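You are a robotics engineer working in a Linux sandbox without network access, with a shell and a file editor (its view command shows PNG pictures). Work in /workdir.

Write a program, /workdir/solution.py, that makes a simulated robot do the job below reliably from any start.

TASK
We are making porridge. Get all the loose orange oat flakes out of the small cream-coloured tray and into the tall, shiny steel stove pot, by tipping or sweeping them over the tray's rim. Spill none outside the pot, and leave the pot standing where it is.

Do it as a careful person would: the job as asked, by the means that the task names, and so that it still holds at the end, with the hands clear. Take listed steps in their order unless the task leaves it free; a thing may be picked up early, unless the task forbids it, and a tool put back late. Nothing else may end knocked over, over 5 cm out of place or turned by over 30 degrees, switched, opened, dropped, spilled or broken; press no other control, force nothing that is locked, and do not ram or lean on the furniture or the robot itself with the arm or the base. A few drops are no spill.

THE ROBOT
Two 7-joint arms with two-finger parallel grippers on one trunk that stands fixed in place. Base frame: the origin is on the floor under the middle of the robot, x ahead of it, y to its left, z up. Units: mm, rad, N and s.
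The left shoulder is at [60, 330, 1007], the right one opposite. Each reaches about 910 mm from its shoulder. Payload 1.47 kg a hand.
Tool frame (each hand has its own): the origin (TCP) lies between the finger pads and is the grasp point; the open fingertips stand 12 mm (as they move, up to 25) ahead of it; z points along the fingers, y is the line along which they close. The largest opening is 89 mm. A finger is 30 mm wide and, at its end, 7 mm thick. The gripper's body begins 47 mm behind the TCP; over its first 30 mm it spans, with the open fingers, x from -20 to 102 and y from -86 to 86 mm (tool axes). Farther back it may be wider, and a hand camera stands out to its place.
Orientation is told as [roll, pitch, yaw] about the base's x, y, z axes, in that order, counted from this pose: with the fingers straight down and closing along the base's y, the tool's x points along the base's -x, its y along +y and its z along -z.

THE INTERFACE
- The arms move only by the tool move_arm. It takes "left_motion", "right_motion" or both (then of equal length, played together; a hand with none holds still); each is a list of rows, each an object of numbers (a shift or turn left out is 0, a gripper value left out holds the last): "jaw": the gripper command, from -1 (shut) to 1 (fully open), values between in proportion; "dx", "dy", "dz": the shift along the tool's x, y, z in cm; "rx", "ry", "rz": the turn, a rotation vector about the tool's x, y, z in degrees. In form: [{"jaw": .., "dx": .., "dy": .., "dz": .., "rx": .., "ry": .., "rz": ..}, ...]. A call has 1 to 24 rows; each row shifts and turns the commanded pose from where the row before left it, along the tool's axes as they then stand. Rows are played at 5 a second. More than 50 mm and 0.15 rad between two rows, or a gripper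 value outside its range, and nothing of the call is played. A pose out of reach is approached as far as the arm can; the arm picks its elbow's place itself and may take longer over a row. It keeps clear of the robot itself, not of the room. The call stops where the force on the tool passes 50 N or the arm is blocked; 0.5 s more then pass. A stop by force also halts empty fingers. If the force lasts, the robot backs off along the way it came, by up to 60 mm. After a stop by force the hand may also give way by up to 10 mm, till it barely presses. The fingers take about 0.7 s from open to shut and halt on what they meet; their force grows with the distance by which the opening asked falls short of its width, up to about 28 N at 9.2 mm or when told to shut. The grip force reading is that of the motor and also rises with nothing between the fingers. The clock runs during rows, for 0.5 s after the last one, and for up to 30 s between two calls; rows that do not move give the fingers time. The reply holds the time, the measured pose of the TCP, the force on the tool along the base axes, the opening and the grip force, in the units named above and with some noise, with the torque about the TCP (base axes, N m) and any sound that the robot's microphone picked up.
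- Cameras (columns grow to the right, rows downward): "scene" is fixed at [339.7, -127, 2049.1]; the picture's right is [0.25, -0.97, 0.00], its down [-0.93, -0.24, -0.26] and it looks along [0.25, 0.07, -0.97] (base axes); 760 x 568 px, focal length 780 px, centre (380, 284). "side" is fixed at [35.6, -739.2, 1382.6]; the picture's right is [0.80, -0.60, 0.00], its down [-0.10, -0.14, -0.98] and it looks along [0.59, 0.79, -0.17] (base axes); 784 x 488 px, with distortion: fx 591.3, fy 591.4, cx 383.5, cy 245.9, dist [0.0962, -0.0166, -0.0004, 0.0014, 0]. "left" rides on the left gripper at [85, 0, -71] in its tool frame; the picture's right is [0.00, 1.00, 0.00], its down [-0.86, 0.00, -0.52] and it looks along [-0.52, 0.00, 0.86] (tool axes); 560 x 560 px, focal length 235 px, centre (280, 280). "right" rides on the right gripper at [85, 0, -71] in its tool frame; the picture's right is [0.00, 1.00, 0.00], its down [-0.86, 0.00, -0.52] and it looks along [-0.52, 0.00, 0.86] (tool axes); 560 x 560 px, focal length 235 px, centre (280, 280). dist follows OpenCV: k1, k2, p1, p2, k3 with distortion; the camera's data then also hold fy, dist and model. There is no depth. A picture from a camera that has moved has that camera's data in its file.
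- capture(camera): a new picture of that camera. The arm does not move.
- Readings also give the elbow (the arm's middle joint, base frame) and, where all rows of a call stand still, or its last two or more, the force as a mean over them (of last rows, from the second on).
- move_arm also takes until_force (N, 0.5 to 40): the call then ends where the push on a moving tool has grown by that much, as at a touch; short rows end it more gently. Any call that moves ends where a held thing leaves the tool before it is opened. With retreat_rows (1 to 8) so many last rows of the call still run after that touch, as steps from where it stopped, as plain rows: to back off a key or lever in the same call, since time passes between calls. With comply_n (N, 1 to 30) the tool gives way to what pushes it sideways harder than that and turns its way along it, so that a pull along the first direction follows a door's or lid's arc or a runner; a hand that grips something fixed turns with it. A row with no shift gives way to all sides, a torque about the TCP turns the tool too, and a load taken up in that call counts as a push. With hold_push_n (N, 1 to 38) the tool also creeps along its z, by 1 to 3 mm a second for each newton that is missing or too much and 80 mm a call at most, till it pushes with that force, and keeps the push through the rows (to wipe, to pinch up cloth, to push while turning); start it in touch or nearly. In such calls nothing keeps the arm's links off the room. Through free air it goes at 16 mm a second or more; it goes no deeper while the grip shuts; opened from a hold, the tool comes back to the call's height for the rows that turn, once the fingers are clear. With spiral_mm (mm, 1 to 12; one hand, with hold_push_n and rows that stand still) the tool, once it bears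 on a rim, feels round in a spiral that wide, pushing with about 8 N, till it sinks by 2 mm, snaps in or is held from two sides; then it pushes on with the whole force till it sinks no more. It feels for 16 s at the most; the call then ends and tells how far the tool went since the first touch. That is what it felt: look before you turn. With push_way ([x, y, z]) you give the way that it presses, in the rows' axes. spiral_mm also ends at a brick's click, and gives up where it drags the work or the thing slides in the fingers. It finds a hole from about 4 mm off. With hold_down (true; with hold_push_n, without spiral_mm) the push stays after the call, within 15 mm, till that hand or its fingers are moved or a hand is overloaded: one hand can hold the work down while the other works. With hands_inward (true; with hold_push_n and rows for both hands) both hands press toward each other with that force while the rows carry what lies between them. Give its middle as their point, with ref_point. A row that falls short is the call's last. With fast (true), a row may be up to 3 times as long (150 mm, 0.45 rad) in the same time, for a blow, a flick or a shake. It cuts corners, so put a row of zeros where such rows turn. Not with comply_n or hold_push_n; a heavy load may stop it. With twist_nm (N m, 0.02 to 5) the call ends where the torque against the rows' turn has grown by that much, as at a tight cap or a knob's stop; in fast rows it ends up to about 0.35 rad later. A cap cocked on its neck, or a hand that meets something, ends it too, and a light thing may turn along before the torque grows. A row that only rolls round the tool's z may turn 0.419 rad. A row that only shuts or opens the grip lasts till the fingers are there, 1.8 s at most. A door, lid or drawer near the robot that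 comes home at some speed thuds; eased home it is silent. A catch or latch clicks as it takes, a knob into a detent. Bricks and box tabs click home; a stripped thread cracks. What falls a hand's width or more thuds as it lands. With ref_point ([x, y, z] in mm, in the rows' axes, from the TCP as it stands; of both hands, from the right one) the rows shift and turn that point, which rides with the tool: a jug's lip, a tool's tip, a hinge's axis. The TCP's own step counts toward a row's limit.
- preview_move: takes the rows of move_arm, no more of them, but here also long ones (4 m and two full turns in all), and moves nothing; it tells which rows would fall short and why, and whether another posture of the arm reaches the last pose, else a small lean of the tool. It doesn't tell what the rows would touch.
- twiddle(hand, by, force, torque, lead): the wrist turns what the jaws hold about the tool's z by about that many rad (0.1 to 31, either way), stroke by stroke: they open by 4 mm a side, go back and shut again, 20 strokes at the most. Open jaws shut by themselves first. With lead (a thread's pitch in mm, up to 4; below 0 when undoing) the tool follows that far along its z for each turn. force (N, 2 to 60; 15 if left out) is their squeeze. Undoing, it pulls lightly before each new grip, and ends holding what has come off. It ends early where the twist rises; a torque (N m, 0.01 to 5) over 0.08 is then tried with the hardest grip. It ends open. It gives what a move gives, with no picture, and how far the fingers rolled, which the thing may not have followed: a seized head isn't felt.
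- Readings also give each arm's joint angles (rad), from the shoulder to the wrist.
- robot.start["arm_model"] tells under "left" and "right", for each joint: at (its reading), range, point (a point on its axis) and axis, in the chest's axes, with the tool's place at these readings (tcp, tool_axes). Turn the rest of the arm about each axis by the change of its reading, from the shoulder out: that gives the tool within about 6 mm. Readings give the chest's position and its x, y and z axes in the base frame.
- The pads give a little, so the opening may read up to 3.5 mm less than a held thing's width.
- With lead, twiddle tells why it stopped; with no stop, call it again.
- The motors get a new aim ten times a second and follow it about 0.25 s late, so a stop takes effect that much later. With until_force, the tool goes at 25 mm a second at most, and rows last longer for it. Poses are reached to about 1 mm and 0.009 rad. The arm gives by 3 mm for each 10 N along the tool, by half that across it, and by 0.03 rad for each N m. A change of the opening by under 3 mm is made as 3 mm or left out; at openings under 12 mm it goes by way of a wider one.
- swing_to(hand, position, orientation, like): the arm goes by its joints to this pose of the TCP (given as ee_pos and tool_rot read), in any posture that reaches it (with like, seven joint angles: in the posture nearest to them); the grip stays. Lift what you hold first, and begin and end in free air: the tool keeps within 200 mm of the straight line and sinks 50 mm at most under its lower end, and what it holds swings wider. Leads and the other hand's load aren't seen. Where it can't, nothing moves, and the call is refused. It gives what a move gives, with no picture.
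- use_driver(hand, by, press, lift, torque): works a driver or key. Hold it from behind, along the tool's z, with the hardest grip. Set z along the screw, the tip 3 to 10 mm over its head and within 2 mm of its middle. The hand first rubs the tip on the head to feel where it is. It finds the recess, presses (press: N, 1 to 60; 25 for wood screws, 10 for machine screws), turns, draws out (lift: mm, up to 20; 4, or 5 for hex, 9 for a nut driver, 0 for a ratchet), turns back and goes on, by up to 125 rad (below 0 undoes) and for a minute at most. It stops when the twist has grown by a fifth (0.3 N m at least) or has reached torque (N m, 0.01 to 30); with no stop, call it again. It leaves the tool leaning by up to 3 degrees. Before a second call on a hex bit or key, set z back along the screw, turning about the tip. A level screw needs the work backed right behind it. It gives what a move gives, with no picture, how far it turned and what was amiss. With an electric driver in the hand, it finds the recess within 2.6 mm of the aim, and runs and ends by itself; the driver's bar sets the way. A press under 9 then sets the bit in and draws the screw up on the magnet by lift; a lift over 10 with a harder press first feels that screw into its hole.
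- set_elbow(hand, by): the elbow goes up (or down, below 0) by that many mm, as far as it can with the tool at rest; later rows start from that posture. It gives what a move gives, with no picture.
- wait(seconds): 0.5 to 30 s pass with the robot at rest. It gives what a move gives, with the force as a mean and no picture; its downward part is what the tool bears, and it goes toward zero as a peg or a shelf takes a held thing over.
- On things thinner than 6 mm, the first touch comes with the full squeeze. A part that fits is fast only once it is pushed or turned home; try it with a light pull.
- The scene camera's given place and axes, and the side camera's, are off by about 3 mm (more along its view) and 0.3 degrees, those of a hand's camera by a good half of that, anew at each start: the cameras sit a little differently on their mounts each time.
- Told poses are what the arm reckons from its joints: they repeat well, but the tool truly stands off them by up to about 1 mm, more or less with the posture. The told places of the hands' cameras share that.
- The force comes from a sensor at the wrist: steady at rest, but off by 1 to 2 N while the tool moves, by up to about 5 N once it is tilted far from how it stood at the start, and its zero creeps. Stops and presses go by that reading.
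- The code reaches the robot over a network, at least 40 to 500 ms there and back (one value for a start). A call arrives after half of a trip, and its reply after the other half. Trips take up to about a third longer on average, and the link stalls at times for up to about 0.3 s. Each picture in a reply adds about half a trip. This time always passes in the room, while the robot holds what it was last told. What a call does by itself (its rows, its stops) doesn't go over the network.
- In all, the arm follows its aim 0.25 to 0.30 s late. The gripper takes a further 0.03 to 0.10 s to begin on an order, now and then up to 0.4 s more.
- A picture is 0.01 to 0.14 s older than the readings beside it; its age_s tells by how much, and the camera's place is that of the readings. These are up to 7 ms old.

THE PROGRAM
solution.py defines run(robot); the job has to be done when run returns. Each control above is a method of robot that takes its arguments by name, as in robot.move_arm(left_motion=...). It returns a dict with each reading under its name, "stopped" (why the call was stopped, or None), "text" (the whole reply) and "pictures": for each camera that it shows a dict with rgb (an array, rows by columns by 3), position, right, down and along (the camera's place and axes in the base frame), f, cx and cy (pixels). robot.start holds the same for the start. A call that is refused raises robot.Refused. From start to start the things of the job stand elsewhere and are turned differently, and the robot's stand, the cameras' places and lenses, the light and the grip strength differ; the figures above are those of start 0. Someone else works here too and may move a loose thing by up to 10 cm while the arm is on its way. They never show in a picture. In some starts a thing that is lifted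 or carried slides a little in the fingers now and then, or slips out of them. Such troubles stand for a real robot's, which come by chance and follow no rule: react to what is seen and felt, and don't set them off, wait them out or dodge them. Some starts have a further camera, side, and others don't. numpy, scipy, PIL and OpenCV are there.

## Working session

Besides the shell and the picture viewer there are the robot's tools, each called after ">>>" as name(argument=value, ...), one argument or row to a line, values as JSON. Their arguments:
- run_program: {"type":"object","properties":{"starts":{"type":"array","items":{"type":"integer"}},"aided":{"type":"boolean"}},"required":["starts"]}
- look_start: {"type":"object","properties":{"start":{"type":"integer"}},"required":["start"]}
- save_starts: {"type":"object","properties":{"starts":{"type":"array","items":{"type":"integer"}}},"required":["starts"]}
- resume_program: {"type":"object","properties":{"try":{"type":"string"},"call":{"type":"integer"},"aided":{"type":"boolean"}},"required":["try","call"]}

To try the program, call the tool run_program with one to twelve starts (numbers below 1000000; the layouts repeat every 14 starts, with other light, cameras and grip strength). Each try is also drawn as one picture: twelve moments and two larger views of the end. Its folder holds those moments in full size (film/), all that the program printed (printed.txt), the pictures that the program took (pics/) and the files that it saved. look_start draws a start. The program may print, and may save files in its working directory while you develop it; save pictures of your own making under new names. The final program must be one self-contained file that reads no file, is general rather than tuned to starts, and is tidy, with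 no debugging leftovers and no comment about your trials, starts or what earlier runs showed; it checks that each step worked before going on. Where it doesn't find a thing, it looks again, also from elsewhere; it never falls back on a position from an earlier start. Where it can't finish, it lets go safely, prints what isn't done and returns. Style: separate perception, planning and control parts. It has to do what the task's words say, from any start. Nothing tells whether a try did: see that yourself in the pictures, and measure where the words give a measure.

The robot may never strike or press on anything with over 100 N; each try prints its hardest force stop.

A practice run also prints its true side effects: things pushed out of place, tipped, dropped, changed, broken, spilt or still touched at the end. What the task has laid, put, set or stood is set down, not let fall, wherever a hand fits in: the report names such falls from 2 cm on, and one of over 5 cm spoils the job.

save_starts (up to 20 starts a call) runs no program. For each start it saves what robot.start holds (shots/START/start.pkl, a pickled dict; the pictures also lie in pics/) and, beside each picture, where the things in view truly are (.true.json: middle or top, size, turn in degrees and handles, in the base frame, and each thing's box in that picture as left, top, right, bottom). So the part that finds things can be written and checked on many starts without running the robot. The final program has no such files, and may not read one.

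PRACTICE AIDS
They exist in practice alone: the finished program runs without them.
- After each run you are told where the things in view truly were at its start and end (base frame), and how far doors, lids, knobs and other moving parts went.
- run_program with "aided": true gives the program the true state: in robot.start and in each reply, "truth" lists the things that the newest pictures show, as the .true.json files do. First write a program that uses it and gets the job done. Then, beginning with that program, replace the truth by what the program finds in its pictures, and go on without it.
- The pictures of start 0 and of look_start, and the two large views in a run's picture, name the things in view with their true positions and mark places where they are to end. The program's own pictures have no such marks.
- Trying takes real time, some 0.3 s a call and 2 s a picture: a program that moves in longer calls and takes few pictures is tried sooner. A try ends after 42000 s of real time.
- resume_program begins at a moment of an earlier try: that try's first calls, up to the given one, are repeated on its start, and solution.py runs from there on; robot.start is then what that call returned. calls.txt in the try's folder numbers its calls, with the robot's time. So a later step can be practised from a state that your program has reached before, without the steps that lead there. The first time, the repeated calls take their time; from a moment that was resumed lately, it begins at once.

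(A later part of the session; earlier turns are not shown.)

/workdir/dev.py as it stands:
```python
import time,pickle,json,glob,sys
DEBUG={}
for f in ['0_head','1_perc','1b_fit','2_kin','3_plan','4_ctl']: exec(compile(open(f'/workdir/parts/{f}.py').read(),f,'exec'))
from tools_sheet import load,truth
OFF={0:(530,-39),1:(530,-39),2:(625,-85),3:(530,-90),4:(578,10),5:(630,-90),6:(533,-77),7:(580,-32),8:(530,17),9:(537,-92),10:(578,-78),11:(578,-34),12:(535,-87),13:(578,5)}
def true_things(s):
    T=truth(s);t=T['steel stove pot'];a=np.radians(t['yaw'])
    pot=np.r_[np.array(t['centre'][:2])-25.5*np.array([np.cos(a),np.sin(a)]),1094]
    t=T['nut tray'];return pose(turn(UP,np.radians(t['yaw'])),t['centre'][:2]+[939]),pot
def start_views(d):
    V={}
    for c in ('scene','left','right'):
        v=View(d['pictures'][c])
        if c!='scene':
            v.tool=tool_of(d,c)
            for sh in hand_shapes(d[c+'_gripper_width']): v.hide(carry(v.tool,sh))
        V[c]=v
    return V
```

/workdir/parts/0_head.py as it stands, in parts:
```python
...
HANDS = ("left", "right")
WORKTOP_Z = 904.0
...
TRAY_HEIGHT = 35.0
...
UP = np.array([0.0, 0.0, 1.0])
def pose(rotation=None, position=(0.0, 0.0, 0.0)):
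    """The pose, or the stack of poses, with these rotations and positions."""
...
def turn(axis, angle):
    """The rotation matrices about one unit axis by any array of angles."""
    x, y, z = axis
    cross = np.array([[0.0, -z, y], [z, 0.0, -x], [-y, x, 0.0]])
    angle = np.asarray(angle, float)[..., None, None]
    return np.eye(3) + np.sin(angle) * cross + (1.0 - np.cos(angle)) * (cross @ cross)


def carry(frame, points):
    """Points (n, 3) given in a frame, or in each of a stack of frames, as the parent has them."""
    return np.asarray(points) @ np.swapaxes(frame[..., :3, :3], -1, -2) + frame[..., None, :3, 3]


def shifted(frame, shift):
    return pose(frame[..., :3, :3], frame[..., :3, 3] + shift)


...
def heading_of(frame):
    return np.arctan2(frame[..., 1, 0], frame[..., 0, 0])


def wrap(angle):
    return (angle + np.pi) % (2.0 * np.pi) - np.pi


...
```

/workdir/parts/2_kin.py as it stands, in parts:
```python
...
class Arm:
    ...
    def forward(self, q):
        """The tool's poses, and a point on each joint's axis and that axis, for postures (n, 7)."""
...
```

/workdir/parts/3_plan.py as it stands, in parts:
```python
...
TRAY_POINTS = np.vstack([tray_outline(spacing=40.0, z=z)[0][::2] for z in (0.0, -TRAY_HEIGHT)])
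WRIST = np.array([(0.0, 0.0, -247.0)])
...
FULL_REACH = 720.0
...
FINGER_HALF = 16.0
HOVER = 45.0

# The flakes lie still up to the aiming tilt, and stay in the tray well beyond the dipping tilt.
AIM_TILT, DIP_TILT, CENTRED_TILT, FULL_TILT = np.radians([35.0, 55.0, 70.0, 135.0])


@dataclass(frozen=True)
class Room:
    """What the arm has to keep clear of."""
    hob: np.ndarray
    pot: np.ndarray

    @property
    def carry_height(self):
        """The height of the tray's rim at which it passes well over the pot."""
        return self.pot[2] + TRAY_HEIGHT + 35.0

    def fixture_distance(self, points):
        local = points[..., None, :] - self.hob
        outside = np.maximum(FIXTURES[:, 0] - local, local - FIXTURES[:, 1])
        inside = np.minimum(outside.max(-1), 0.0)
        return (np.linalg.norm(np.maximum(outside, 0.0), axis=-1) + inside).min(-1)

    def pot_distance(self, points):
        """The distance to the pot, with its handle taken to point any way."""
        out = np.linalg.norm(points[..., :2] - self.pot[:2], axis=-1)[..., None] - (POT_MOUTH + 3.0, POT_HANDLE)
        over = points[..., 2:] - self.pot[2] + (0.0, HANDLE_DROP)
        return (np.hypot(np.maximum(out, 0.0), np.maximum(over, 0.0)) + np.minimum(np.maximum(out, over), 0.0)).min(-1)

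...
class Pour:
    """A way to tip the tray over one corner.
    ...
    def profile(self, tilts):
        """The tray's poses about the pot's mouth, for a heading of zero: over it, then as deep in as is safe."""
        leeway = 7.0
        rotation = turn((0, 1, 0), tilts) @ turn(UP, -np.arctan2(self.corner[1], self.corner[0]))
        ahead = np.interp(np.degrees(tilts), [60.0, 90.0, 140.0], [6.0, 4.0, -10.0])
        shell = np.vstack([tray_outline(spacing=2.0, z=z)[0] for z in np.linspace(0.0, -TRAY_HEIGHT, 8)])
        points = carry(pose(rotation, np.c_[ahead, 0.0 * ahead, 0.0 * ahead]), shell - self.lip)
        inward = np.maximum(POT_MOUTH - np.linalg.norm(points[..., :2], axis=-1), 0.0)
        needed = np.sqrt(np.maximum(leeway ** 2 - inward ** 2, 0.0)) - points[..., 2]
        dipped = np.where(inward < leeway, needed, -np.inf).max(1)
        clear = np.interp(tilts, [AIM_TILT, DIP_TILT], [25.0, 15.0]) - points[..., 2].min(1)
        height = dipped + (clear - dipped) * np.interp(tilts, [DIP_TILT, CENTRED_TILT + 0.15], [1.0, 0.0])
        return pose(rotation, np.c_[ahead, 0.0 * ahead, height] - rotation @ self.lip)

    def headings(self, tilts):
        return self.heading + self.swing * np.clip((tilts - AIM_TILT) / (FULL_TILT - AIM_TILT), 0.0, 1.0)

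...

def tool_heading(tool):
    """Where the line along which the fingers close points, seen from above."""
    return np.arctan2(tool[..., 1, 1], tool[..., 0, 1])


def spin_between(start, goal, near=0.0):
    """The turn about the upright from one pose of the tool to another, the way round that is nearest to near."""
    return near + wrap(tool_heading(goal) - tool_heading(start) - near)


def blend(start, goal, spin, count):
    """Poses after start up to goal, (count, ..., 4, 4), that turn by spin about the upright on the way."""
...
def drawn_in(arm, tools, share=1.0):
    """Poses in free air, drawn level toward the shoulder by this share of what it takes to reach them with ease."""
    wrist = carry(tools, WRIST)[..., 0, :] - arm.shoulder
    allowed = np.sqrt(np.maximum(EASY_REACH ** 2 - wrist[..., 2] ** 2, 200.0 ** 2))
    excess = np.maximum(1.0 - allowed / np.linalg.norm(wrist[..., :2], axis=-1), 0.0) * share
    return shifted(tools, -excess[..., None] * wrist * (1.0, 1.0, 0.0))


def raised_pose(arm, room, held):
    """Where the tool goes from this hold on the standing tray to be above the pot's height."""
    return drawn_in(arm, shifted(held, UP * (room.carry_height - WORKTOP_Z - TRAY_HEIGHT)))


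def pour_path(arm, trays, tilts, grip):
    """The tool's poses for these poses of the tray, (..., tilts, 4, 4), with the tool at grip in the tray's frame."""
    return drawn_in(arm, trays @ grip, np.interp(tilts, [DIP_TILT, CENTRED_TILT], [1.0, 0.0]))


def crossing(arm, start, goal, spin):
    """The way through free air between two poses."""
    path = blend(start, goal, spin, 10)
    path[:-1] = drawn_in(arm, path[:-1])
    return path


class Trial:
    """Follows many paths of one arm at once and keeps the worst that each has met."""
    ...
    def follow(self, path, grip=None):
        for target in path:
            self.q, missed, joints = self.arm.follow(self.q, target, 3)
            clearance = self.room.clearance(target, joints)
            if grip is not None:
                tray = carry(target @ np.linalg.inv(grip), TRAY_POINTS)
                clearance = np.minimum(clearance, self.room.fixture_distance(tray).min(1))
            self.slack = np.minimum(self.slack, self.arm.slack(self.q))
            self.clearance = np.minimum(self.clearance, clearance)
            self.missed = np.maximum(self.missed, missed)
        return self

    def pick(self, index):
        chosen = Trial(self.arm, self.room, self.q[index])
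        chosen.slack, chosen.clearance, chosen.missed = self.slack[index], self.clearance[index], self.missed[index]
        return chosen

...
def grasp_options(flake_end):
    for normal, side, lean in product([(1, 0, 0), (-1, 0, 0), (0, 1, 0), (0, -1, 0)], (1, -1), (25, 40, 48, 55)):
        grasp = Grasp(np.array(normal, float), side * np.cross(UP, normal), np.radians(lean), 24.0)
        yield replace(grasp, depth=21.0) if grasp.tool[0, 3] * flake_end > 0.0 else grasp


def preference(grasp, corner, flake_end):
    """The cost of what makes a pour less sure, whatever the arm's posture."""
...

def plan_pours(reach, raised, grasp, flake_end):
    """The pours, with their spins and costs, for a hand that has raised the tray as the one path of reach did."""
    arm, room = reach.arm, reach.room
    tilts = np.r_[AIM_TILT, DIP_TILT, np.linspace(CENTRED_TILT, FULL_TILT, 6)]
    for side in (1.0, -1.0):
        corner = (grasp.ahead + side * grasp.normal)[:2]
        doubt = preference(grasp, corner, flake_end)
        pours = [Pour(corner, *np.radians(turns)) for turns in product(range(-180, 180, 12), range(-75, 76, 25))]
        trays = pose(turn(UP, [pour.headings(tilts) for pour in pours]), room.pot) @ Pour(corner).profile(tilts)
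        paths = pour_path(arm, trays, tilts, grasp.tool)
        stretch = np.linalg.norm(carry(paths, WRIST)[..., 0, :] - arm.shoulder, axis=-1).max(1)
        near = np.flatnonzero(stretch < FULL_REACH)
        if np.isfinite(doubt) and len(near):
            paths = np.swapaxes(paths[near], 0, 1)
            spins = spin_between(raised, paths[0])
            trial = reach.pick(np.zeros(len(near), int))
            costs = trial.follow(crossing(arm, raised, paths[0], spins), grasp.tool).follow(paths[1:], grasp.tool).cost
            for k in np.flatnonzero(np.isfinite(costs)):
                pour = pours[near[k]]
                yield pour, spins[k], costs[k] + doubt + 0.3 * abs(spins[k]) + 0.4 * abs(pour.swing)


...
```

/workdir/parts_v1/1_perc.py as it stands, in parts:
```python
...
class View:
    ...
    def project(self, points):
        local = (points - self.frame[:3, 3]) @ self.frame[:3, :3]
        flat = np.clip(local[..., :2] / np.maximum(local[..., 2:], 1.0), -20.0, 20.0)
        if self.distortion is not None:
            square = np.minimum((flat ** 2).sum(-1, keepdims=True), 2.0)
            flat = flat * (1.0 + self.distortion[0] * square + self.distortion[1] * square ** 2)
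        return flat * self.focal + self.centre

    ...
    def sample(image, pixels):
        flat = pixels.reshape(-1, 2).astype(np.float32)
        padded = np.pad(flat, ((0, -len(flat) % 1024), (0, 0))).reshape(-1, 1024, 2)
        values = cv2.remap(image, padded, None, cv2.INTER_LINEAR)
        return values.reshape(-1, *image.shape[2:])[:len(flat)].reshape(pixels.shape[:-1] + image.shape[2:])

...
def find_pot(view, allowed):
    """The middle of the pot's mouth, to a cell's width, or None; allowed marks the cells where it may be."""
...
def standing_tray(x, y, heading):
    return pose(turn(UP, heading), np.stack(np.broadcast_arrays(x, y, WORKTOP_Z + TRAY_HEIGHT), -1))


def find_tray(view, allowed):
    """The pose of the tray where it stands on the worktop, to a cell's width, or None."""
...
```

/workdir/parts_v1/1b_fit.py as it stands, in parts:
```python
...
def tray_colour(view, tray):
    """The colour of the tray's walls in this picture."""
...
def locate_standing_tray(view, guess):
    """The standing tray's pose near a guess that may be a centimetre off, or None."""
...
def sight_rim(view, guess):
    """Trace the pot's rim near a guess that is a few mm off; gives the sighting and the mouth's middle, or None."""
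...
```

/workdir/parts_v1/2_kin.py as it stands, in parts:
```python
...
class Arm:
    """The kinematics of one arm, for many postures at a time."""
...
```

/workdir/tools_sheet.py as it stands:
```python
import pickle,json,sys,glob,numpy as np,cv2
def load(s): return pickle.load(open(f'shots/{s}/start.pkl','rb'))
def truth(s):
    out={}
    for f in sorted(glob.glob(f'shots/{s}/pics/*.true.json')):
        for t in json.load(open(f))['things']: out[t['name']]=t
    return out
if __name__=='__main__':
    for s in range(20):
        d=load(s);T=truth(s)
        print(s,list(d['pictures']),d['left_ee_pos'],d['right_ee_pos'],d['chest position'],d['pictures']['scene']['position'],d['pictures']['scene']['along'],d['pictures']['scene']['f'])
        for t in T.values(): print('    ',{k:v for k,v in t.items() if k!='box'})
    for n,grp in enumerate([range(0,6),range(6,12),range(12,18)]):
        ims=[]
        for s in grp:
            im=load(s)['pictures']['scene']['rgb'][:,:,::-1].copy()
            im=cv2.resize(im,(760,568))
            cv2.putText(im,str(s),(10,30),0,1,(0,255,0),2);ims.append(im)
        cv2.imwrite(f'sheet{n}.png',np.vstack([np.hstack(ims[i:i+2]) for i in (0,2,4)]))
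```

```bash
cd /workdir; cat > /tmp/e.py <<'EOF'
s=open('parts/3_plan.py').read()
a=s.index('def plan_pours')
s=s[:a]+'''def plan_pours(trial, tool, grasp, grip, flake_end):
    """The pours, with their spins and costs, for a hand that holds the tray high where the trial's one path ends."""
    arm, room = trial.arm, trial.room
    tilts = np.r_[AIM_TILT, DIP_TILT, np.linspace(CENTRED_TILT, FULL_TILT, 6)]
    for side in (1.0, -1.0):
        corner = (grasp.ahead + side * grasp.normal)[:2]
        doubt = preference(grasp, corner, flake_end)
        pours = [Pour(corner, *np.radians(turns)) for turns in product(range(-180, 180, 12), range(-75, 76, 25))]
        trays = pose(turn(UP, [pour.headings(tilts) for pour in pours]), room.pot) @ Pour(corner).profile(tilts)
        paths = pour_path(arm, trays, tilts, grip)
        stretch = np.linalg.norm(carry(paths, WRIST)[..., 0, :] - arm.shoulder, axis=-1).max(1)
        near = np.flatnonzero(stretch < FULL_REACH)
        if np.isfinite(doubt) and len(near):
            paths = np.swapaxes(paths[near], 0, 1)
            spins = spin_between(tool, paths[0])
            branches = trial.pick(np.zeros(len(near), int)).follow(crossing(arm, tool, paths[0], spins), grip)
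            costs = branches.follow(paths[1:], grip).cost
            for k in np.flatnonzero(np.isfinite(costs)):
                pour = pours[near[k]]
                yield costs[k] + doubt + 0.3 * abs(spins[k]) + 0.4 * abs(pour.swing), pour


def cheapest(plans):
    return min(plans, key=lambda plan: plan.cost, default=None)


class Planner:
    """Finds ways to move and to empty the tray, from the arms' present postures."""

    def __init__(self, arms, postures, room, flake_end):
        self.arms, self.postures, self.room, self.flake_end = arms, postures, room, flake_end

    def holds(self, arm, tray):
        """The grasps that this arm can take on the standing tray, each with its roll and its trial so far."""
        posture = self.postures[arm.hand]
        tool = arm.forward(posture[None])[0][0]
        grasps = list(grasp_options(self.flake_end)) * 2
        held = tray @ np.array([grasp.tool for grasp in grasps])
        roll = spin_between(tool, held)
        roll[len(roll) // 2:] -= 2.0 * np.pi * np.sign(roll[len(roll) // 2:])
        way_up = lift_path(arm, self.room, held)
        trial = Trial(arm, self.room, np.tile(posture, (len(grasps), 1)))
        trial.follow(crossing(arm, tool, way_up[-1], roll)).follow([*way_up[::-1], held])
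        return [(grasps[k], roll[k], trial.pick([k])) for k in np.flatnonzero(np.isfinite(trial.cost))]

    def pot_gap(self, trays):
        return self.room.pot_distance(carry(trays, TRAY_POINTS)).min(-1)

    def pouring(self, tray):
        """The best plan to pour from where the tray stands, or None."""
        plans = []
        for arm in self.arms.values() if self.pot_gap(tray) > 0.0 else ():
            for grasp, roll, trial in self.holds(arm, tray):
                way_up = lift_path(arm, self.room, tray @ grasp.tool)
                for cost, pour in plan_pours(trial.follow(way_up), way_up[-1], grasp, grasp.tool, self.flake_end):
                    plans.append(Plan(arm.hand, grasp, roll, cost + 0.1 * abs(roll), pour=pour))
        return cheapest(plans)

    def transfers(self, tray, goals):
        """For each of these places that the tray can be moved to, low over the worktop, the best plan to do so."""
        spins = wrap(heading_of(goals) - heading_of(tray))
        trays = skim_path(tray, goals)
        passes = self.pot_gap(trays).min(0) > np.minimum(np.minimum(self.pot_gap(goals), self.pot_gap(tray)) - 3.0, 10.0)
        plans = [[] for _ in goals]
        for arm in self.arms.values():
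            for grasp, roll, trial in self.holds(arm, tray):
                held = goals @ grasp.tool
                branches = trial.pick(np.zeros(len(goals), int)).follow(trays @ grasp.tool, grasp.tool)
                costs = branches.follow([held, *lift_path(arm, self.room, held)]).cost + 0.3 * np.abs(spins)
                for k in np.flatnonzero(np.isfinite(costs) & passes):
                    plans[k].append(Plan(arm.hand, grasp, roll, costs[k] + 0.1 * abs(roll), goal=goals[k]))
        return [cheapest(options) for options in plans if options]

    def staging(self, tray):
        """The best plan to move the tray to where it is easy to pour from, with both steps' cost, or None."""
        goals = []
        for arm, x, y, flip in product(self.arms.values(), (90.0, 140.0), np.arange(-220.0, 221.0, 40.0), (0.0, np.pi)):
            place = self.room.hob[:2] + (x, y)
            away = place - arm.shoulder[:2]
            goal = standing_tray(*place, np.arctan2(away[1], away[0]) + flip)
            if self.pot_gap(goal) > 35.0 and np.linalg.norm(away) < 830.0 and self.reaches_pot(arm):
                goals.append(goal)
        moves = sorted(self.transfers(tray, np.array(goals)), key=lambda plan: plan.cost) if goals else []
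        plans = []
        for move in moves[:6]:
            pouring = self.pouring(move.goal)
            if pouring is not None:
                plans.append(replace(move, cost=move.cost + pouring.cost))
        return cheapest(plans)

    def reaches_pot(self, arm):
        """Whether this arm is about as near to the pot as the nearer of the two."""
        distances = {hand: np.linalg.norm(self.room.pot - other.shoulder) for hand, other in self.arms.items()}
        return distances[arm.hand] < min(distances.values()) + 30.0

    def next_step(self, tray):
        """Pour at once where that is easy enough, else move the tray first; None if neither can be done."""
        plans = [self.pouring(tray)]
        if plans[0] is None or plans[0].cost > STAGING_COST + 1.5:
            staging = self.staging(tray)
            plans.append(staging and replace(staging, cost=staging.cost + STAGING_COST))
        return cheapest(plan for plan in plans if plan is not None)


'''
a=s.index('@dataclass(frozen=True)\nclass Plan');b=s.index('def tool_heading')
s=s[:a]+'''@dataclass(frozen=True)
class Plan:
    """One hand takes the tray, turning by roll about the upright on its way, and pours or moves it to a goal."""
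    hand: str
    grasp: Grasp
    roll: float
    cost: float
    pour: Pour = None
    goal: np.ndarray = None


'''+s[b:]
a=s.index('def raised_pose');b=s.index('def pour_path')
s=s[:a]+'''def lift_path(arm, room, held):
    """The tool's way from its hold on the standing tray up to above the pot's height."""
    hover = shifted(held, UP * HOVER)
    raised = drawn_in(arm, shifted(held, UP * (room.carry_height - WORKTOP_Z - TRAY_HEIGHT)))
    return [hover, *blend(hover, raised, 0.0, 3)]


def skim_path(tray, goal):
    """The tray's way from one place on the worktop to another, just above it."""
    return shifted(blend(tray, goal, wrap(heading_of(goal) - heading_of(tray)), 8), UP * SKIM)


'''+s[b:]
s=s.replace('HOVER = 45.0\n','HOVER = 45.0\nSKIM = 12.0\nSTAGING_COST = 2.5\n')
s=s.replace('''        height = dipped + (clear - dipped) * np.interp(tilts, [DIP_TILT, CENTRED_TILT + 0.15], [1.0, 0.0])
''','''        height = dipped + (clear - dipped) * np.interp(np.degrees(tilts), [55, 78, 120, 150], [1.0, 0.0, 0.0, 1.0])
''')
open('parts/3_plan.py','w').write(s)
EOF
python3 /tmp/e.py
cat > t6.py <<'EOF'
from dev import *
np.set_printoptions(suppress=True,precision=2,linewidth=200)
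def planner(d,room,fe=-1): return Planner({h:Arm(d,h) for h in HANDS},{h:np.array(d[h+'_joint angles']) for h in HANDS},room,fe)
def show(p):
    if p is None: return ('None',)
    a=(p.hand,p.grasp.normal[:2],p.grasp.ahead[:2]+0,round(np.degrees(p.grasp.lean)),'roll',round(np.degrees(p.roll)),'cost',round(p.cost,2))
    if p.pour: return a+('corner',p.pour.corner,'adj' if p.pour.corner@p.grasp.normal[:2]>0 else 'opp',np.degrees([p.pour.heading,p.pour.swing]).round())
    return a+('goal',p.goal[:2,3],round(np.degrees(heading_of(p.goal))))
if __name__=='__main__':
  for s in range(14):
    d=load(s);tray,pot=true_things(s)
    room=Room(np.r_[OFF[s],904.],pot);P=planner(d,room)
    t0=time.time();p=P.next_step(tray)
    print(s,round(time.time()-t0,1),*show(p))
    if p and p.goal is not None: print('      then',*show(P.pouring(p.goal)));print('      direct',*show(P.pouring(tray)))
  pr=Pour(np.array([1,1.]));tl=np.radians(np.arange(35,156,10))
  print(np.c_[np.degrees(tl),carry(pr.profile(tl),[pr.lip])[:,0]].round(1))
EOF
python3 t6.py
```

```text
Traceback (most recent call last):
  File "/workdir/t6.py", line 13, in <module>
    t0=time.time();p=P.next_step(tray)
                     ~~~~~~~~~~~^^^^^^
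  File "3_plan", line 338, in next_step
  File "3_plan", line 295, in pouring
  File "3_plan", line 203, in follow
  File "3_plan", line 64, in clearance
ValueError: all the input arrays must have same number of dimensions, but the array at index 0 has 2 dimension(s) and the array at index 1 has 3 dimension(s)
```

```bash
cd /workdir; python3 - <<'EOF'
s=open('parts/3_plan.py').read()
s=s.replace('''        for target in path:
            self.q, missed''','''        for target in path:
            target = np.broadcast_to(target, (len(self.q), 4, 4))
            self.q, missed''')
open('parts/3_plan.py','w').write(s)
EOF
python3 t6.py
```

```text
0 2.1 right [0. 1.] [1. 0.] 40 roll -100 cost 2.09 corner [ 1. -1.] opp [-96.   0.]
1 2.6 right [ 0. -1.] [-1.  0.] 55 roll -183 cost 0.54 corner [-1.  1.] opp [-84.   0.]
2 1.3 right [ 0. -1.] [1. 0.] 40 roll -195 cost 2.11 corner [1. 1.] opp [132.   0.]
3 2.2 right [ 0. -1.] [1. 0.] 55 roll -172 cost 1.87 corner [1. 1.] opp [108.   0.]
4 11.0 left [1. 0.] [0. 1.] 25 roll 219 cost 3.89 goal [668. 230.] -137
      then right [0. 1.] [-1.  0.] 55 roll -137 cost 0.56 corner [-1. -1.] opp [120.   0.]
      direct right [1. 0.] [0. 1.] 40 roll -141 cost 5.35 corner [-1.  1.] opp [-180.  -25.]
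5 1.3 right [0. 1.] [1. 0.] 48 roll -128 cost 1.99 corner [ 1. -1.] opp [-96.   0.]
6 1.7 right [1. 0.] [0. 1.] 48 roll -201 cost 2.26 corner [-1.  1.] opp [96.  0.]
7 1.2 left [0. 1.] [-1.  0.] 40 roll 87 cost 1.31 corner [-1. -1.] opp [96.  0.]
8 12.1 left [-1.  0.] [0. 1.] 25 roll 205 cost 3.92 goal [620. 237.] -135
      then right [0. 1.] [-1.  0.] 48 roll -135 cost 0.69 corner [-1. -1.] opp [144.   0.]
      direct right [-1.  0.] [0. 1.] 25 roll -155 cost 5.4 corner [1. 1.] opp [-120.    0.]
9 2.2 right [1. 0.] [0. 1.] 40 roll -157 cost 1.89 corner [-1.  1.] opp [84.  0.]
10 1.2 right [0. 1.] [1. 0.] 55 roll -158 cost 1.77 corner [ 1. -1.] opp [-72.   0.]
11 6.3 left [1. 0.] [ 0. -1.] 48 roll 162 cost 4.89 goal [668. 146.] 38
      then right [0. 1.] [1. 0.] 55 roll -142 cost 1.93 corner [ 1. -1.] opp [-72.   0.]
      direct left [0. 1.] [-1.  0.] 55 roll 72 cost 7.76 corner [-1.  1.] adj [-144.    0.]
12 2.3 right [ 0. -1.] [1. 0.] 48 roll -162 cost 1.68 corner [1. 1.] opp [96.  0.]
13 2.2 right [ 0. -1.] [-1.  0.] 48 roll -108 cost 0.8 corner [-1.  1.] opp [-84.   0.]
[[ 35.    6.    0.   55.5]
 [ 45.    6.    0.   47. ]
 [ 55.    6.    0.   37.7]
 [ 65.    5.7   0.   18.7]
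 [ 75.    5.    0.   -2.6]
 [ 85.    4.3   0.  -15.7]
 [ 95.    2.6   0.  -24.4]
 [105.   -0.2   0.  -31.2]
 [115.   -3.    0.  -28.2]
 [125.   -5.8   0.  -17.3]
 [135.   -8.6   0.   -1.3]
 [145.  -10.    0.   11.6]
 [155.  -10.    0.   16.3]]
```

```bash
cd /workdir; cat > t13.py <<'EOF'
from t6 import *
rng=np.random.default_rng(int(sys.argv[1]))
for n in range(56):
    s=n%14
    d=load(s);tray,pot=true_things(s)
    while True:
        a=rng.uniform(0,7);v=rng.uniform(50,100)*np.array([np.cos(a),np.sin(a),0])
        what='tray' if n<28 else 'pot'
        t2,p2=(standing_tray(*(tray[:2,3]+v[:2]),heading_of(tray)+rng.uniform(-.4,.4)),pot) if what=='tray' else (tray,pot+v)
        room=Room(np.r_[OFF[s],904.],p2)
        pts=carry(t2,TRAY_POINTS)
        if np.linalg.norm(pts[:,:2]-p2[:2],axis=1).min()>90 and room.fixture_distance(pts).min()>10 and t2[0,3]>OFF[s][0]+25 and t2[1,3]<OFF[s][1]+270 and p2[0]>OFF[s][0]+40: break
    P=planner(d,room)
    t0=time.time();p=P.next_step(t2)
    print(s,what,t2[:2,3].round(),round(np.degrees(heading_of(t2))),p2[:2].round(),round(time.time()-t0,1),*show(p),flush=True)
EOF
OMP_NUM_THREADS=1 timeout 570 python3 t13.py 1 > /tmp/p1.txt 2>&1 &
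cd /workdir; cat t10.py; cat > t14.py <<'EOF'
from dev import *
np.set_printoptions(suppress=True,precision=2,linewidth=200)
ims=[]
for s in range(40):
    d=load(s);tray,pot=true_things(s);v=start_views(d)['scene']
    X,Y=np.meshgrid(GRID_X,GRID_Y,indexing='ij')
    t=locate_standing_tray(v,find_tray(v,(X>530)&(X<930)))
    sup=DEBUG['support']
    p=find_pot(v,(X>530)&(X<930));DEBUG['rim']=None;r=sight_rim(v,p)
    print(s,None if t is None else (t[:3,3]-tray[:3,3]),round(sup,2),None if r is None else r[1]-pot,DEBUG['rim'])
    if t is None: continue
    if (t[:3,0]@tray[:3,0])<0: t=t@pose(turn(UP,np.pi))
    x,y=np.meshgrid(np.arange(-80,80,.8),np.arange(-60,60,.8))
    c=v.sample(v.colour,v.project(carry(t,np.c_[x.ravel(),y.ravel(),np.full(x.size,-28)])).reshape(*x.shape,2))
    cream=tray_colour(v,t);l=np.log(c/cream)
    o=l[...,0]-l[...,2]
    ims.append(np.vstack([(c-15)[...,::-1],np.repeat(np.clip(o*255,0,255)[...,None],3,2)]))
cv2.imwrite('v.png',np.vstack([np.hstack(ims[i:i+8]) for i in range(0,len(ims)-7,8)]))
EOF
OMP_NUM_THREADS=1 python3 t14.py; wait; cat /tmp/p1.txt
```

```text
from dev import *
import dev
X,Y=np.meshgrid(GRID_X,GRID_Y,indexing='ij')
for s in map(int,sys.argv[1:]):
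    d=load(s);tray,pot=true_things(s);V=start_views(d)
    t0=time.time();hob=find_hob(V.values());t1=time.time()
    allowed=(X>hob[0])&(X<hob[0]+400)&(abs(Y-hob[1])<380)
    out=f'{s} hob {hob[:2]} {OFF[s%14]} {DEBUG["hob"]:.2f}'
    for c,v in V.items():
        p=find_pot(v,allowed);t2=time.time();t=find_tray(v,allowed)
        out+=f' | {c[0]} pot {None if p is None else (p-pot)[:2].round()} {DEBUG["pot"]:.2f}/{DEBUG["pot2"]:.2f} tray {None if t is None else np.r_[(t-tray)[:2,3],np.degrees(wrap(2*(heading_of(t)-heading_of(tray)))/2)].round()} {DEBUG["tray"]:.2f}'
    print(out,round(t1-t0,1),round(time.time()-t2,1))
0 [-0.35 -1.95 -4.69] 1.0 [-0.98 -3.71  0.  ] (np.int64(105), np.int64(120), np.float64(49.33))
1 [-1.48 -2.79  9.09] 1.0 [-3.56 -2.92  0.  ] (np.int64(87), np.int64(120), np.float64(49.45))
2 [-5.   -0.34 -0.72] 1.0 [-7.12  0.03  0.  ] (np.int64(81), np.int64(120), np.float64(48.64))
3 [-0.88 -1.67  6.01] 0.95 [-0.72 -3.81  0.  ] (np.int64(111), np.int64(120), np.float64(49.4))
4 [-3.47 -7.48  1.81] 0.89 [-5.74 -7.94  0.  ] (np.int64(76), np.int64(120), np.float64(49.1))
5 [-0.14 -1.48 -0.64] 0.91 [ 3.25 -2.62  0.  ] (np.int64(72), np.int64(120), np.float64(48.9))
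6 [2.   4.44 1.97] 0.99 [0.95 2.96 0.  ] (np.int64(103), np.int64(120), np.float64(48.81))
7 [-0.03  3.74  2.35] 0.98 [1.64 3.45 0.  ] (np.int64(91), np.int64(120), np.float64(49.03))
8 [-0.16  2.31  7.3 ] 0.98 [-0.8   0.98  0.  ] (np.int64(104), np.int64(120), np.float64(49.33))
9 [ 5.2  -4.96  6.23] 0.99 [ 4.76 -4.95  0.  ] (np.int64(84), np.int64(120), np.float64(50.0))
10 [-3.75  6.53  3.34] 0.99 [-2.35  5.4   0.  ] (np.int64(98), np.int64(120), np.float64(48.99))
11 [-1.91  2.91  9.17] 0.99 [-4.52  2.17  0.  ] (np.int64(90), np.int64(120), np.float64(48.98))
12 [ 6.42  1.35 -0.63] 0.99 [5.51 2.25 0.  ] (np.int64(99), np.int64(120), np.float64(48.88))
13 [-1.44 -9.04 -1.32] 0.99 [-0.29 -6.07  0.  ] (np.int64(80), np.int64(120), np.float64(48.82))
14 [-0.66 -3.93 -3.75] 0.98 [ 2.85 -3.87  0.  ] (np.int64(85), np.int64(120), np.float64(48.59))
15 [-3.68  2.46 -4.95] 0.98 [-4.68  2.6   0.  ] (np.int64(88), np.int64(120), np.float64(48.66))
16 [4.43 3.4  8.99] 0.98 [4.23 1.18 0.  ] (np.int64(103), np.int64(120), np.float64(49.53))
17 [ 6.94 -5.37 -2.22] 0.94 [ 5.95 -7.62  0.  ] (np.int64(97), np.int64(120), np.float64(49.12))
18 [-0.74  1.77 -4.4 ] 0.99 [ 0.44 -2.71  0.  ] (np.int64(91), np.int64(120), np.float64(48.71))
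19 [-5.72 -0.11 -4.19] 0.88 [-3.47 -0.75  0.  ] (np.int64(83), np.int64(120), np.float64(48.82))
20 [ 2.55  5.17 -5.81] 0.98 [1.29 3.01 0.  ] (np.int64(90), np.int64(120), np.float64(49.21))
21 [ 0.59 -1.25  1.77] 0.95 [ 3.15 -1.07  0.  ] (np.int64(92), np.int64(120), np.float64(48.77))
22 [-3.39  0.76  5.65] 0.99 [-4.81  0.8   0.  ] (np.int64(104), np.int64(120), np.float64(49.07))
23 [-6.33  5.11  3.91] 0.98 [-4.95  6.46  0.  ] (np.int64(106), np.int64(120), np.float64(49.1))
24 [-2.04 -0.05 -0.  ] 0.99 [-0.67 -1.73  0.  ] (np.int64(79), np.int64(120), np.float64(49.25))
25 [ 1.08 -1.54  5.14] 0.98 [-0.84 -2.6   0.  ] (np.int64(80), np.int64(120), np.float64(48.87))
26 [-1.07  3.4  -3.83] 0.97 [-2.13  2.86  0.  ] (np.int64(94), np.int64(120), np.float64(48.66))
27 [ 2.59 -1.58  1.86] 0.98 [ 3.58 -1.44  0.  ] (np.int64(87), np.int64(120), np.float64(49.36))
28 [ 6.1  -3.55  3.41] 0.99 [ 7.04 -3.04  0.  ] (np.int64(102), np.int64(120), np.float64(49.38))
29 [-11.27  -4.7   -2.35] 0.99 [-12.78  -0.75   0.  ] (np.int64(96), np.int64(120), np.float64(49.33))
30 [8.2  6.02 7.89] 0.98 [5.97 3.06 0.  ] (np.int64(90), np.int64(120), np.float64(49.7))
31 [-0.68 -2.88  1.26] 0.98 [ 0.65 -3.27  0.  ] (np.int64(105), np.int64(120), np.float64(49.17))
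32 [ 4.01 -4.33  1.5 ] 0.93 [ 3.83 -5.96  0.  ] (np.int64(77), np.int64(120), np.float64(48.96))
33 [ 0.93 -7.35  5.14] 0.97 [ 3.1  -5.45  0.  ] (np.int64(80), np.int64(120), np.float64(49.09))
34 [ 4.5   4.45 -1.69] 0.98 [3.43 2.03 0.  ] (np.int64(90), np.int64(120), np.float64(48.5))
35 [-9.61 -8.23 -4.06] 0.98 [-7.96 -5.99  0.  ] (np.int64(106), np.int64(120), np.float64(48.97))
36 [ 6.64 -5.45  1.06] 0.98 [ 4.74 -7.88  0.  ] (np.int64(111), np.int64(120), np.float64(49.04))
37 [-9.33  1.67  0.95] 0.98 [-6.83  2.23  0.  ] (np.int64(94), np.int64(120), np.float64(48.92))
38 [0.74 4.22 1.92] 0.99 [3.35 2.68 0.  ] (np.int64(83), np.int64(120), np.float64(49.08))
39 [ 1.5  -2.76  1.32] 0.98 [-0.53 -2.47  0.  ] (np.int64(102), np.int64(120), np.float64(49.05))
0 tray [581.  93.] 64 [ 652. -226.] 3.9 right [ 0. -1.] [1. 0.] 40 roll -116 cost 1.44 corner [1. 1.] opp [108.   0.]
1 tray [695. 181.] 173 [ 676. -126.] 1.9 right [0. 1.] [-1.  0.] 55 roll -187 cost 0.66 corner [-1. -1.] opp [96.  0.]
2 tray [762.  70.] -13 [ 775. -220.] 1.1 right [ 0. -1.] [1. 0.] 40 roll -193 cost 2.09 corner [1. 1.] opp [132.   0.]
3 tray [588. 150.] 4 [ 743. -131.] 2.4 right [0. 1.] [1. 0.] 55 roll -176 cost 1.85 corner [ 1. -1.] opp [-84.   0.]
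4 tray [721. 263.] -49 [ 737. -101.] 11.5 left [1. 0.] [0. 1.] 25 roll 221 cost 3.91 goal [668. 230.] -137
5 tray [731.  51.] 74 [ 755. -283.] 1.2 right [0. 1.] [1. 0.] 48 roll -106 cost 2.07 corner [ 1. -1.] opp [-96.   0.]
6 tray [628.  86.] -105 [ 638. -177.] 2.2 right [1. 0.] [0. 1.] 48 roll -195 cost 2.22 corner [-1.  1.] opp [96.  0.]
7 tray [773. 131.] 85 [665. -87.] 0.8 left [0. 1.] [-1.  0.] 40 roll 85 cost 1.66 corner [-1. -1.] opp [84.  0.]
8 tray [718. 201.] -49 [735. -69.] 13.5 left [-1.  0.] [0. 1.] 25 roll 221 cost 4.03 goal [620. 237.] -135
9 tray [603.  47.] -51 [ 640. -265.] 2.9 right [1. 0.] [0. 1.] 40 roll -142 cost 1.78 corner [-1.  1.] opp [84.  0.]
10 tray [618.  69.] 34 [ 716. -132.] 1.4 right [0. 1.] [1. 0.] 48 roll -146 cost 1.87 corner [ 1. -1.] opp [-84.   0.]
11 tray [776.  88.] 86 [726. -82.] 5.6 left [1. 0.] [ 0. -1.] 55 roll 176 cost 4.98 goal [668. 146.] 38
12 tray [663.  62.] 8 [ 707. -207.] 2.1 right [ 0. -1.] [1. 0.] 48 roll -172 cost 1.75 corner [1. 1.] opp [96.  0.]
13 tray [634. 231.] -94 [ 728. -108.] 2.0 right [ 0. -1.] [-1.  0.] 48 roll -94 cost 0.85 corner [-1.  1.] opp [-84.   0.]
0 tray [720. 161.] 79 [ 652. -226.] 1.5 right [0. 1.] [1. 0.] 48 roll -101 cost 2.09 corner [ 1. -1.] opp [-96.   0.]
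1 tray [705. 157.] -179 [ 676. -126.] 2.2 right [ 0. -1.] [-1.  0.] 55 roll -179 cost 0.55 corner [-1.  1.] opp [-84.   0.]
2 tray [782. 117.] 4 [ 775. -220.] 0.9 right [ 0. -1.] [1. 0.] 40 roll -176 cost 1.97 corner [1. 1.] opp [132.   0.]
3 tray [693. 128.] 23 [ 743. -131.] 1.9 right [0. 1.] [1. 0.] 55 roll -157 cost 1.87 corner [ 1. -1.] opp [-84.   0.]
4 tray [650. 168.] -56 [ 737. -101.] 1.2 right [1. 0.] [0. 1.] 25 roll -146 cost 3.56 corner [-1.  1.] opp [168.   0.]
5 tray [815.  -0.] 48 [ 755. -283.] 0.9 right [0. 1.] [1. 0.] 48 roll -132 cost 1.98 corner [ 1. -1.] opp [-96.   0.]
6 tray [707.  34.] -114 [ 638. -177.] 15.7 left [-1.  0.] [0. 1.] 48 roll 156 cost 3.18 goal [623. 143.] -140
7 tray [779.  93.] 101 [665. -87.] 0.8 left [0. 1.] [-1.  0.] 40 roll 101 cost 1.21 corner [-1. -1.] opp [96.  0.]
8 tray [587. 219.] -79 [735. -69.] 1.8 right [ 0. -1.] [-1.  0.] 40 roll -79 cost 1.41 corner [-1.  1.] opp [-96.   0.]
9 tray [685. 140.] -78 [ 640. -265.] 2.0 right [ 0. -1.] [-1.  0.] 40 roll -78 cost 1.09 corner [-1.  1.] opp [-84.   0.]
10 tray [742. 131.] 34 [ 716. -132.] 1.2 right [0. 1.] [1. 0.] 55 roll -146 cost 1.81 corner [ 1. -1.] opp [-72.   0.]
11 tray [651. 146.] 70 [726. -82.] 1.7 right [0. 1.] [1. 0.] 55 roll -110 cost 2.05 corner [ 1. -1.] opp [-72.   0.]
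12 tray [582.  73.] 28 [ 707. -207.] 2.6 right [ 0. -1.] [1. 0.] 48 roll -151 cost 1.61 corner [1. 1.] opp [96.  0.]
13 tray [672. 191.] -118 [ 728. -108.] 1.6 right [ 0. -1.] [-1.  0.] 48 roll -118 cost 0.76 corner [-1.  1.] opp [-84.   0.]
0 pot [669. 135.] 80 [ 614. -173.] 1.8 left [0. 1.] [-1.  0.] 55 roll 80 cost 2.85 corner [-1.  1.] adj [-144.    0.]
1 pot [634. 158.] 177 [ 614. -203.] 3.1 right [ 0. -1.] [-1.  0.] 55 roll -183 cost 0.47 corner [-1.  1.] opp [-72.   0.]
2 pot [700. 103.] -15 [ 833. -288.] 7.4 right [ 0. -1.] [1. 0.] 55 roll -195 cost 5.76 corner [ 1. -1.] adj [-84.   0.]
3 pot [645. 152.] 8 [ 788. -196.] 1.6 right [ 0. -1.] [1. 0.] 40 roll -172 cost 2.68 corner [1. 1.] opp [144.   0.]
4 pot [643. 226.] -51 [821. -89.] 6.9 left [0. 1.] [1. 0.] 25 roll 129 cost 8.87 goal [668.  70.] 33
5 pot [752.  -3.] 52 [ 704. -302.] 1.5 right [0. 1.] [1. 0.] 48 roll -128 cost 1.93 corner [ 1. -1.] opp [-84.   0.]
6 pot [678. 111.] -111 [ 580. -193.] 1.9 right [1. 0.] [0. 1.] 40 roll -201 cost 2.19 corner [-1.  1.] opp [84.  0.]
7 pot [699. 110.] 87 [ 710. -133.] 0.8 left [0. 1.] [-1.  0.] 55 roll 87 cost 2.84 corner [-1.  1.] adj [-132.    0.]
8 pot [644. 166.] -65 [ 783. -129.] 1.0 right [1. 0.] [0. 1.] 25 roll -155 cost 3.99 corner [-1.  1.] opp [-168.  -25.]
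9 pot [637. 100.] -67 [ 690. -180.] 1.7 right [1. 0.] [0. 1.] 40 roll -157 cost 2.2 corner [-1.  1.] opp [120.   0.]
10 pot [687. 100.] 22 [ 655. -111.] 1.5 right [0. 1.] [1. 0.] 48 roll -158 cost 1.7 corner [ 1. -1.] opp [-60.   0.]
11 pot [733. 130.] 72 [ 779. -102.] 9.0 left [0. 1.] [-1.  0.] 25 roll 72 cost 7.52 goal [668. 146.] -142
12 pot [634. 149.] 18 [ 732. -261.] 1.9 right [ 0. -1.] [1. 0.] 48 roll -162 cost 1.68 corner [1. 1.] opp [96.  0.]
13 pot [629. 149.] -108 [671. -84.] 2.3 left [0. 1.] [1. 0.] 40 roll 72 cost 1.91 corner [ 1. -1.] opp [-168.    0.]
0 pot [669. 135.] 80 [ 717. -253.] 1.9 right [ 0. -1.] [1. 0.] 40 roll -100 cost 1.97 corner [1. 1.] opp [120.   0.]
1 pot [634. 158.] 177 [745. -84.] 1.9 right [ 0. -1.] [-1.  0.] 40 roll -183 cost 0.77 corner [-1.  1.] opp [-108.    0.]
2 pot [700. 103.] -15 [ 785. -295.] 1.2 right [ 0. -1.] [1. 0.] 40 roll -195 cost 2.11 corner [1. 1.] opp [132.   0.]
3 pot [645. 152.] 8 [704. -73.] 2.4 right [0. 1.] [1. 0.] 55 roll -172 cost 1.75 corner [ 1. -1.] opp [-60.   0.]
4 pot [643. 226.] -51 [794. -83.] 7.9 left [1. 0.] [0. 1.] 25 roll 219 cost 6.48 goal [668. 230.] -137
5 pot [752.  -3.] 52 [ 825. -231.] 6.9 right [0. 1.] [1. 0.] 55 roll -128 cost 5.51 corner [1. 1.] adj [96.  0.]
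6 pot [678. 111.] -111 [ 577. -145.] 1.7 left [ 0. -1.] [1. 0.] 55 roll 69 cost 1.95 corner [1. 1.] opp [48.  0.]
7 pot [699. 110.] 87 [715. -85.] 6.6 left [0. 1.] [-1.  0.] 25 roll 87 cost 4.17 goal [670. 188.] -140
8 pot [644. 166.] -65 [711.  20.] 8.0 left [-1.  0.] [0. 1.] 40 roll 205 cost 4.21 goal [620. 237.] 171
9 pot [637. 100.] -67 [ 599. -345.] 2.6 right [ 0. -1.] [-1.  0.] 48 roll -67 cost 1.01 corner [-1.  1.] opp [-96.   0.]
10 pot [687. 100.] 22 [ 696. -197.] 2.4 right [ 0. -1.] [1. 0.] 48 roll -158 cost 1.66 corner [1. 1.] opp [96.  0.]
11 pot [733. 130.] 72 [ 756. -124.] 10.0 left [1. 0.] [ 0. -1.] 48 roll 162 cost 4.92 goal [668. 186.] 40
12 pot [634. 149.] 18 [ 639. -206.] 2.6 right [ 0. -1.] [1. 0.] 48 roll -162 cost 1.62 corner [1. 1.] opp [84.  0.]
13 pot [629. 149.] -108 [ 672. -119.] 2.2 right [ 0. -1.] [-1.  0.] 40 roll -108 cost 0.86 corner [-1.  1.] opp [-84.   0.][ WARN:0@51.623] global loadsave.cpp:1063 imwrite_ Unsupported depth image for selected encoder is fallbacked to CV_8U.
```

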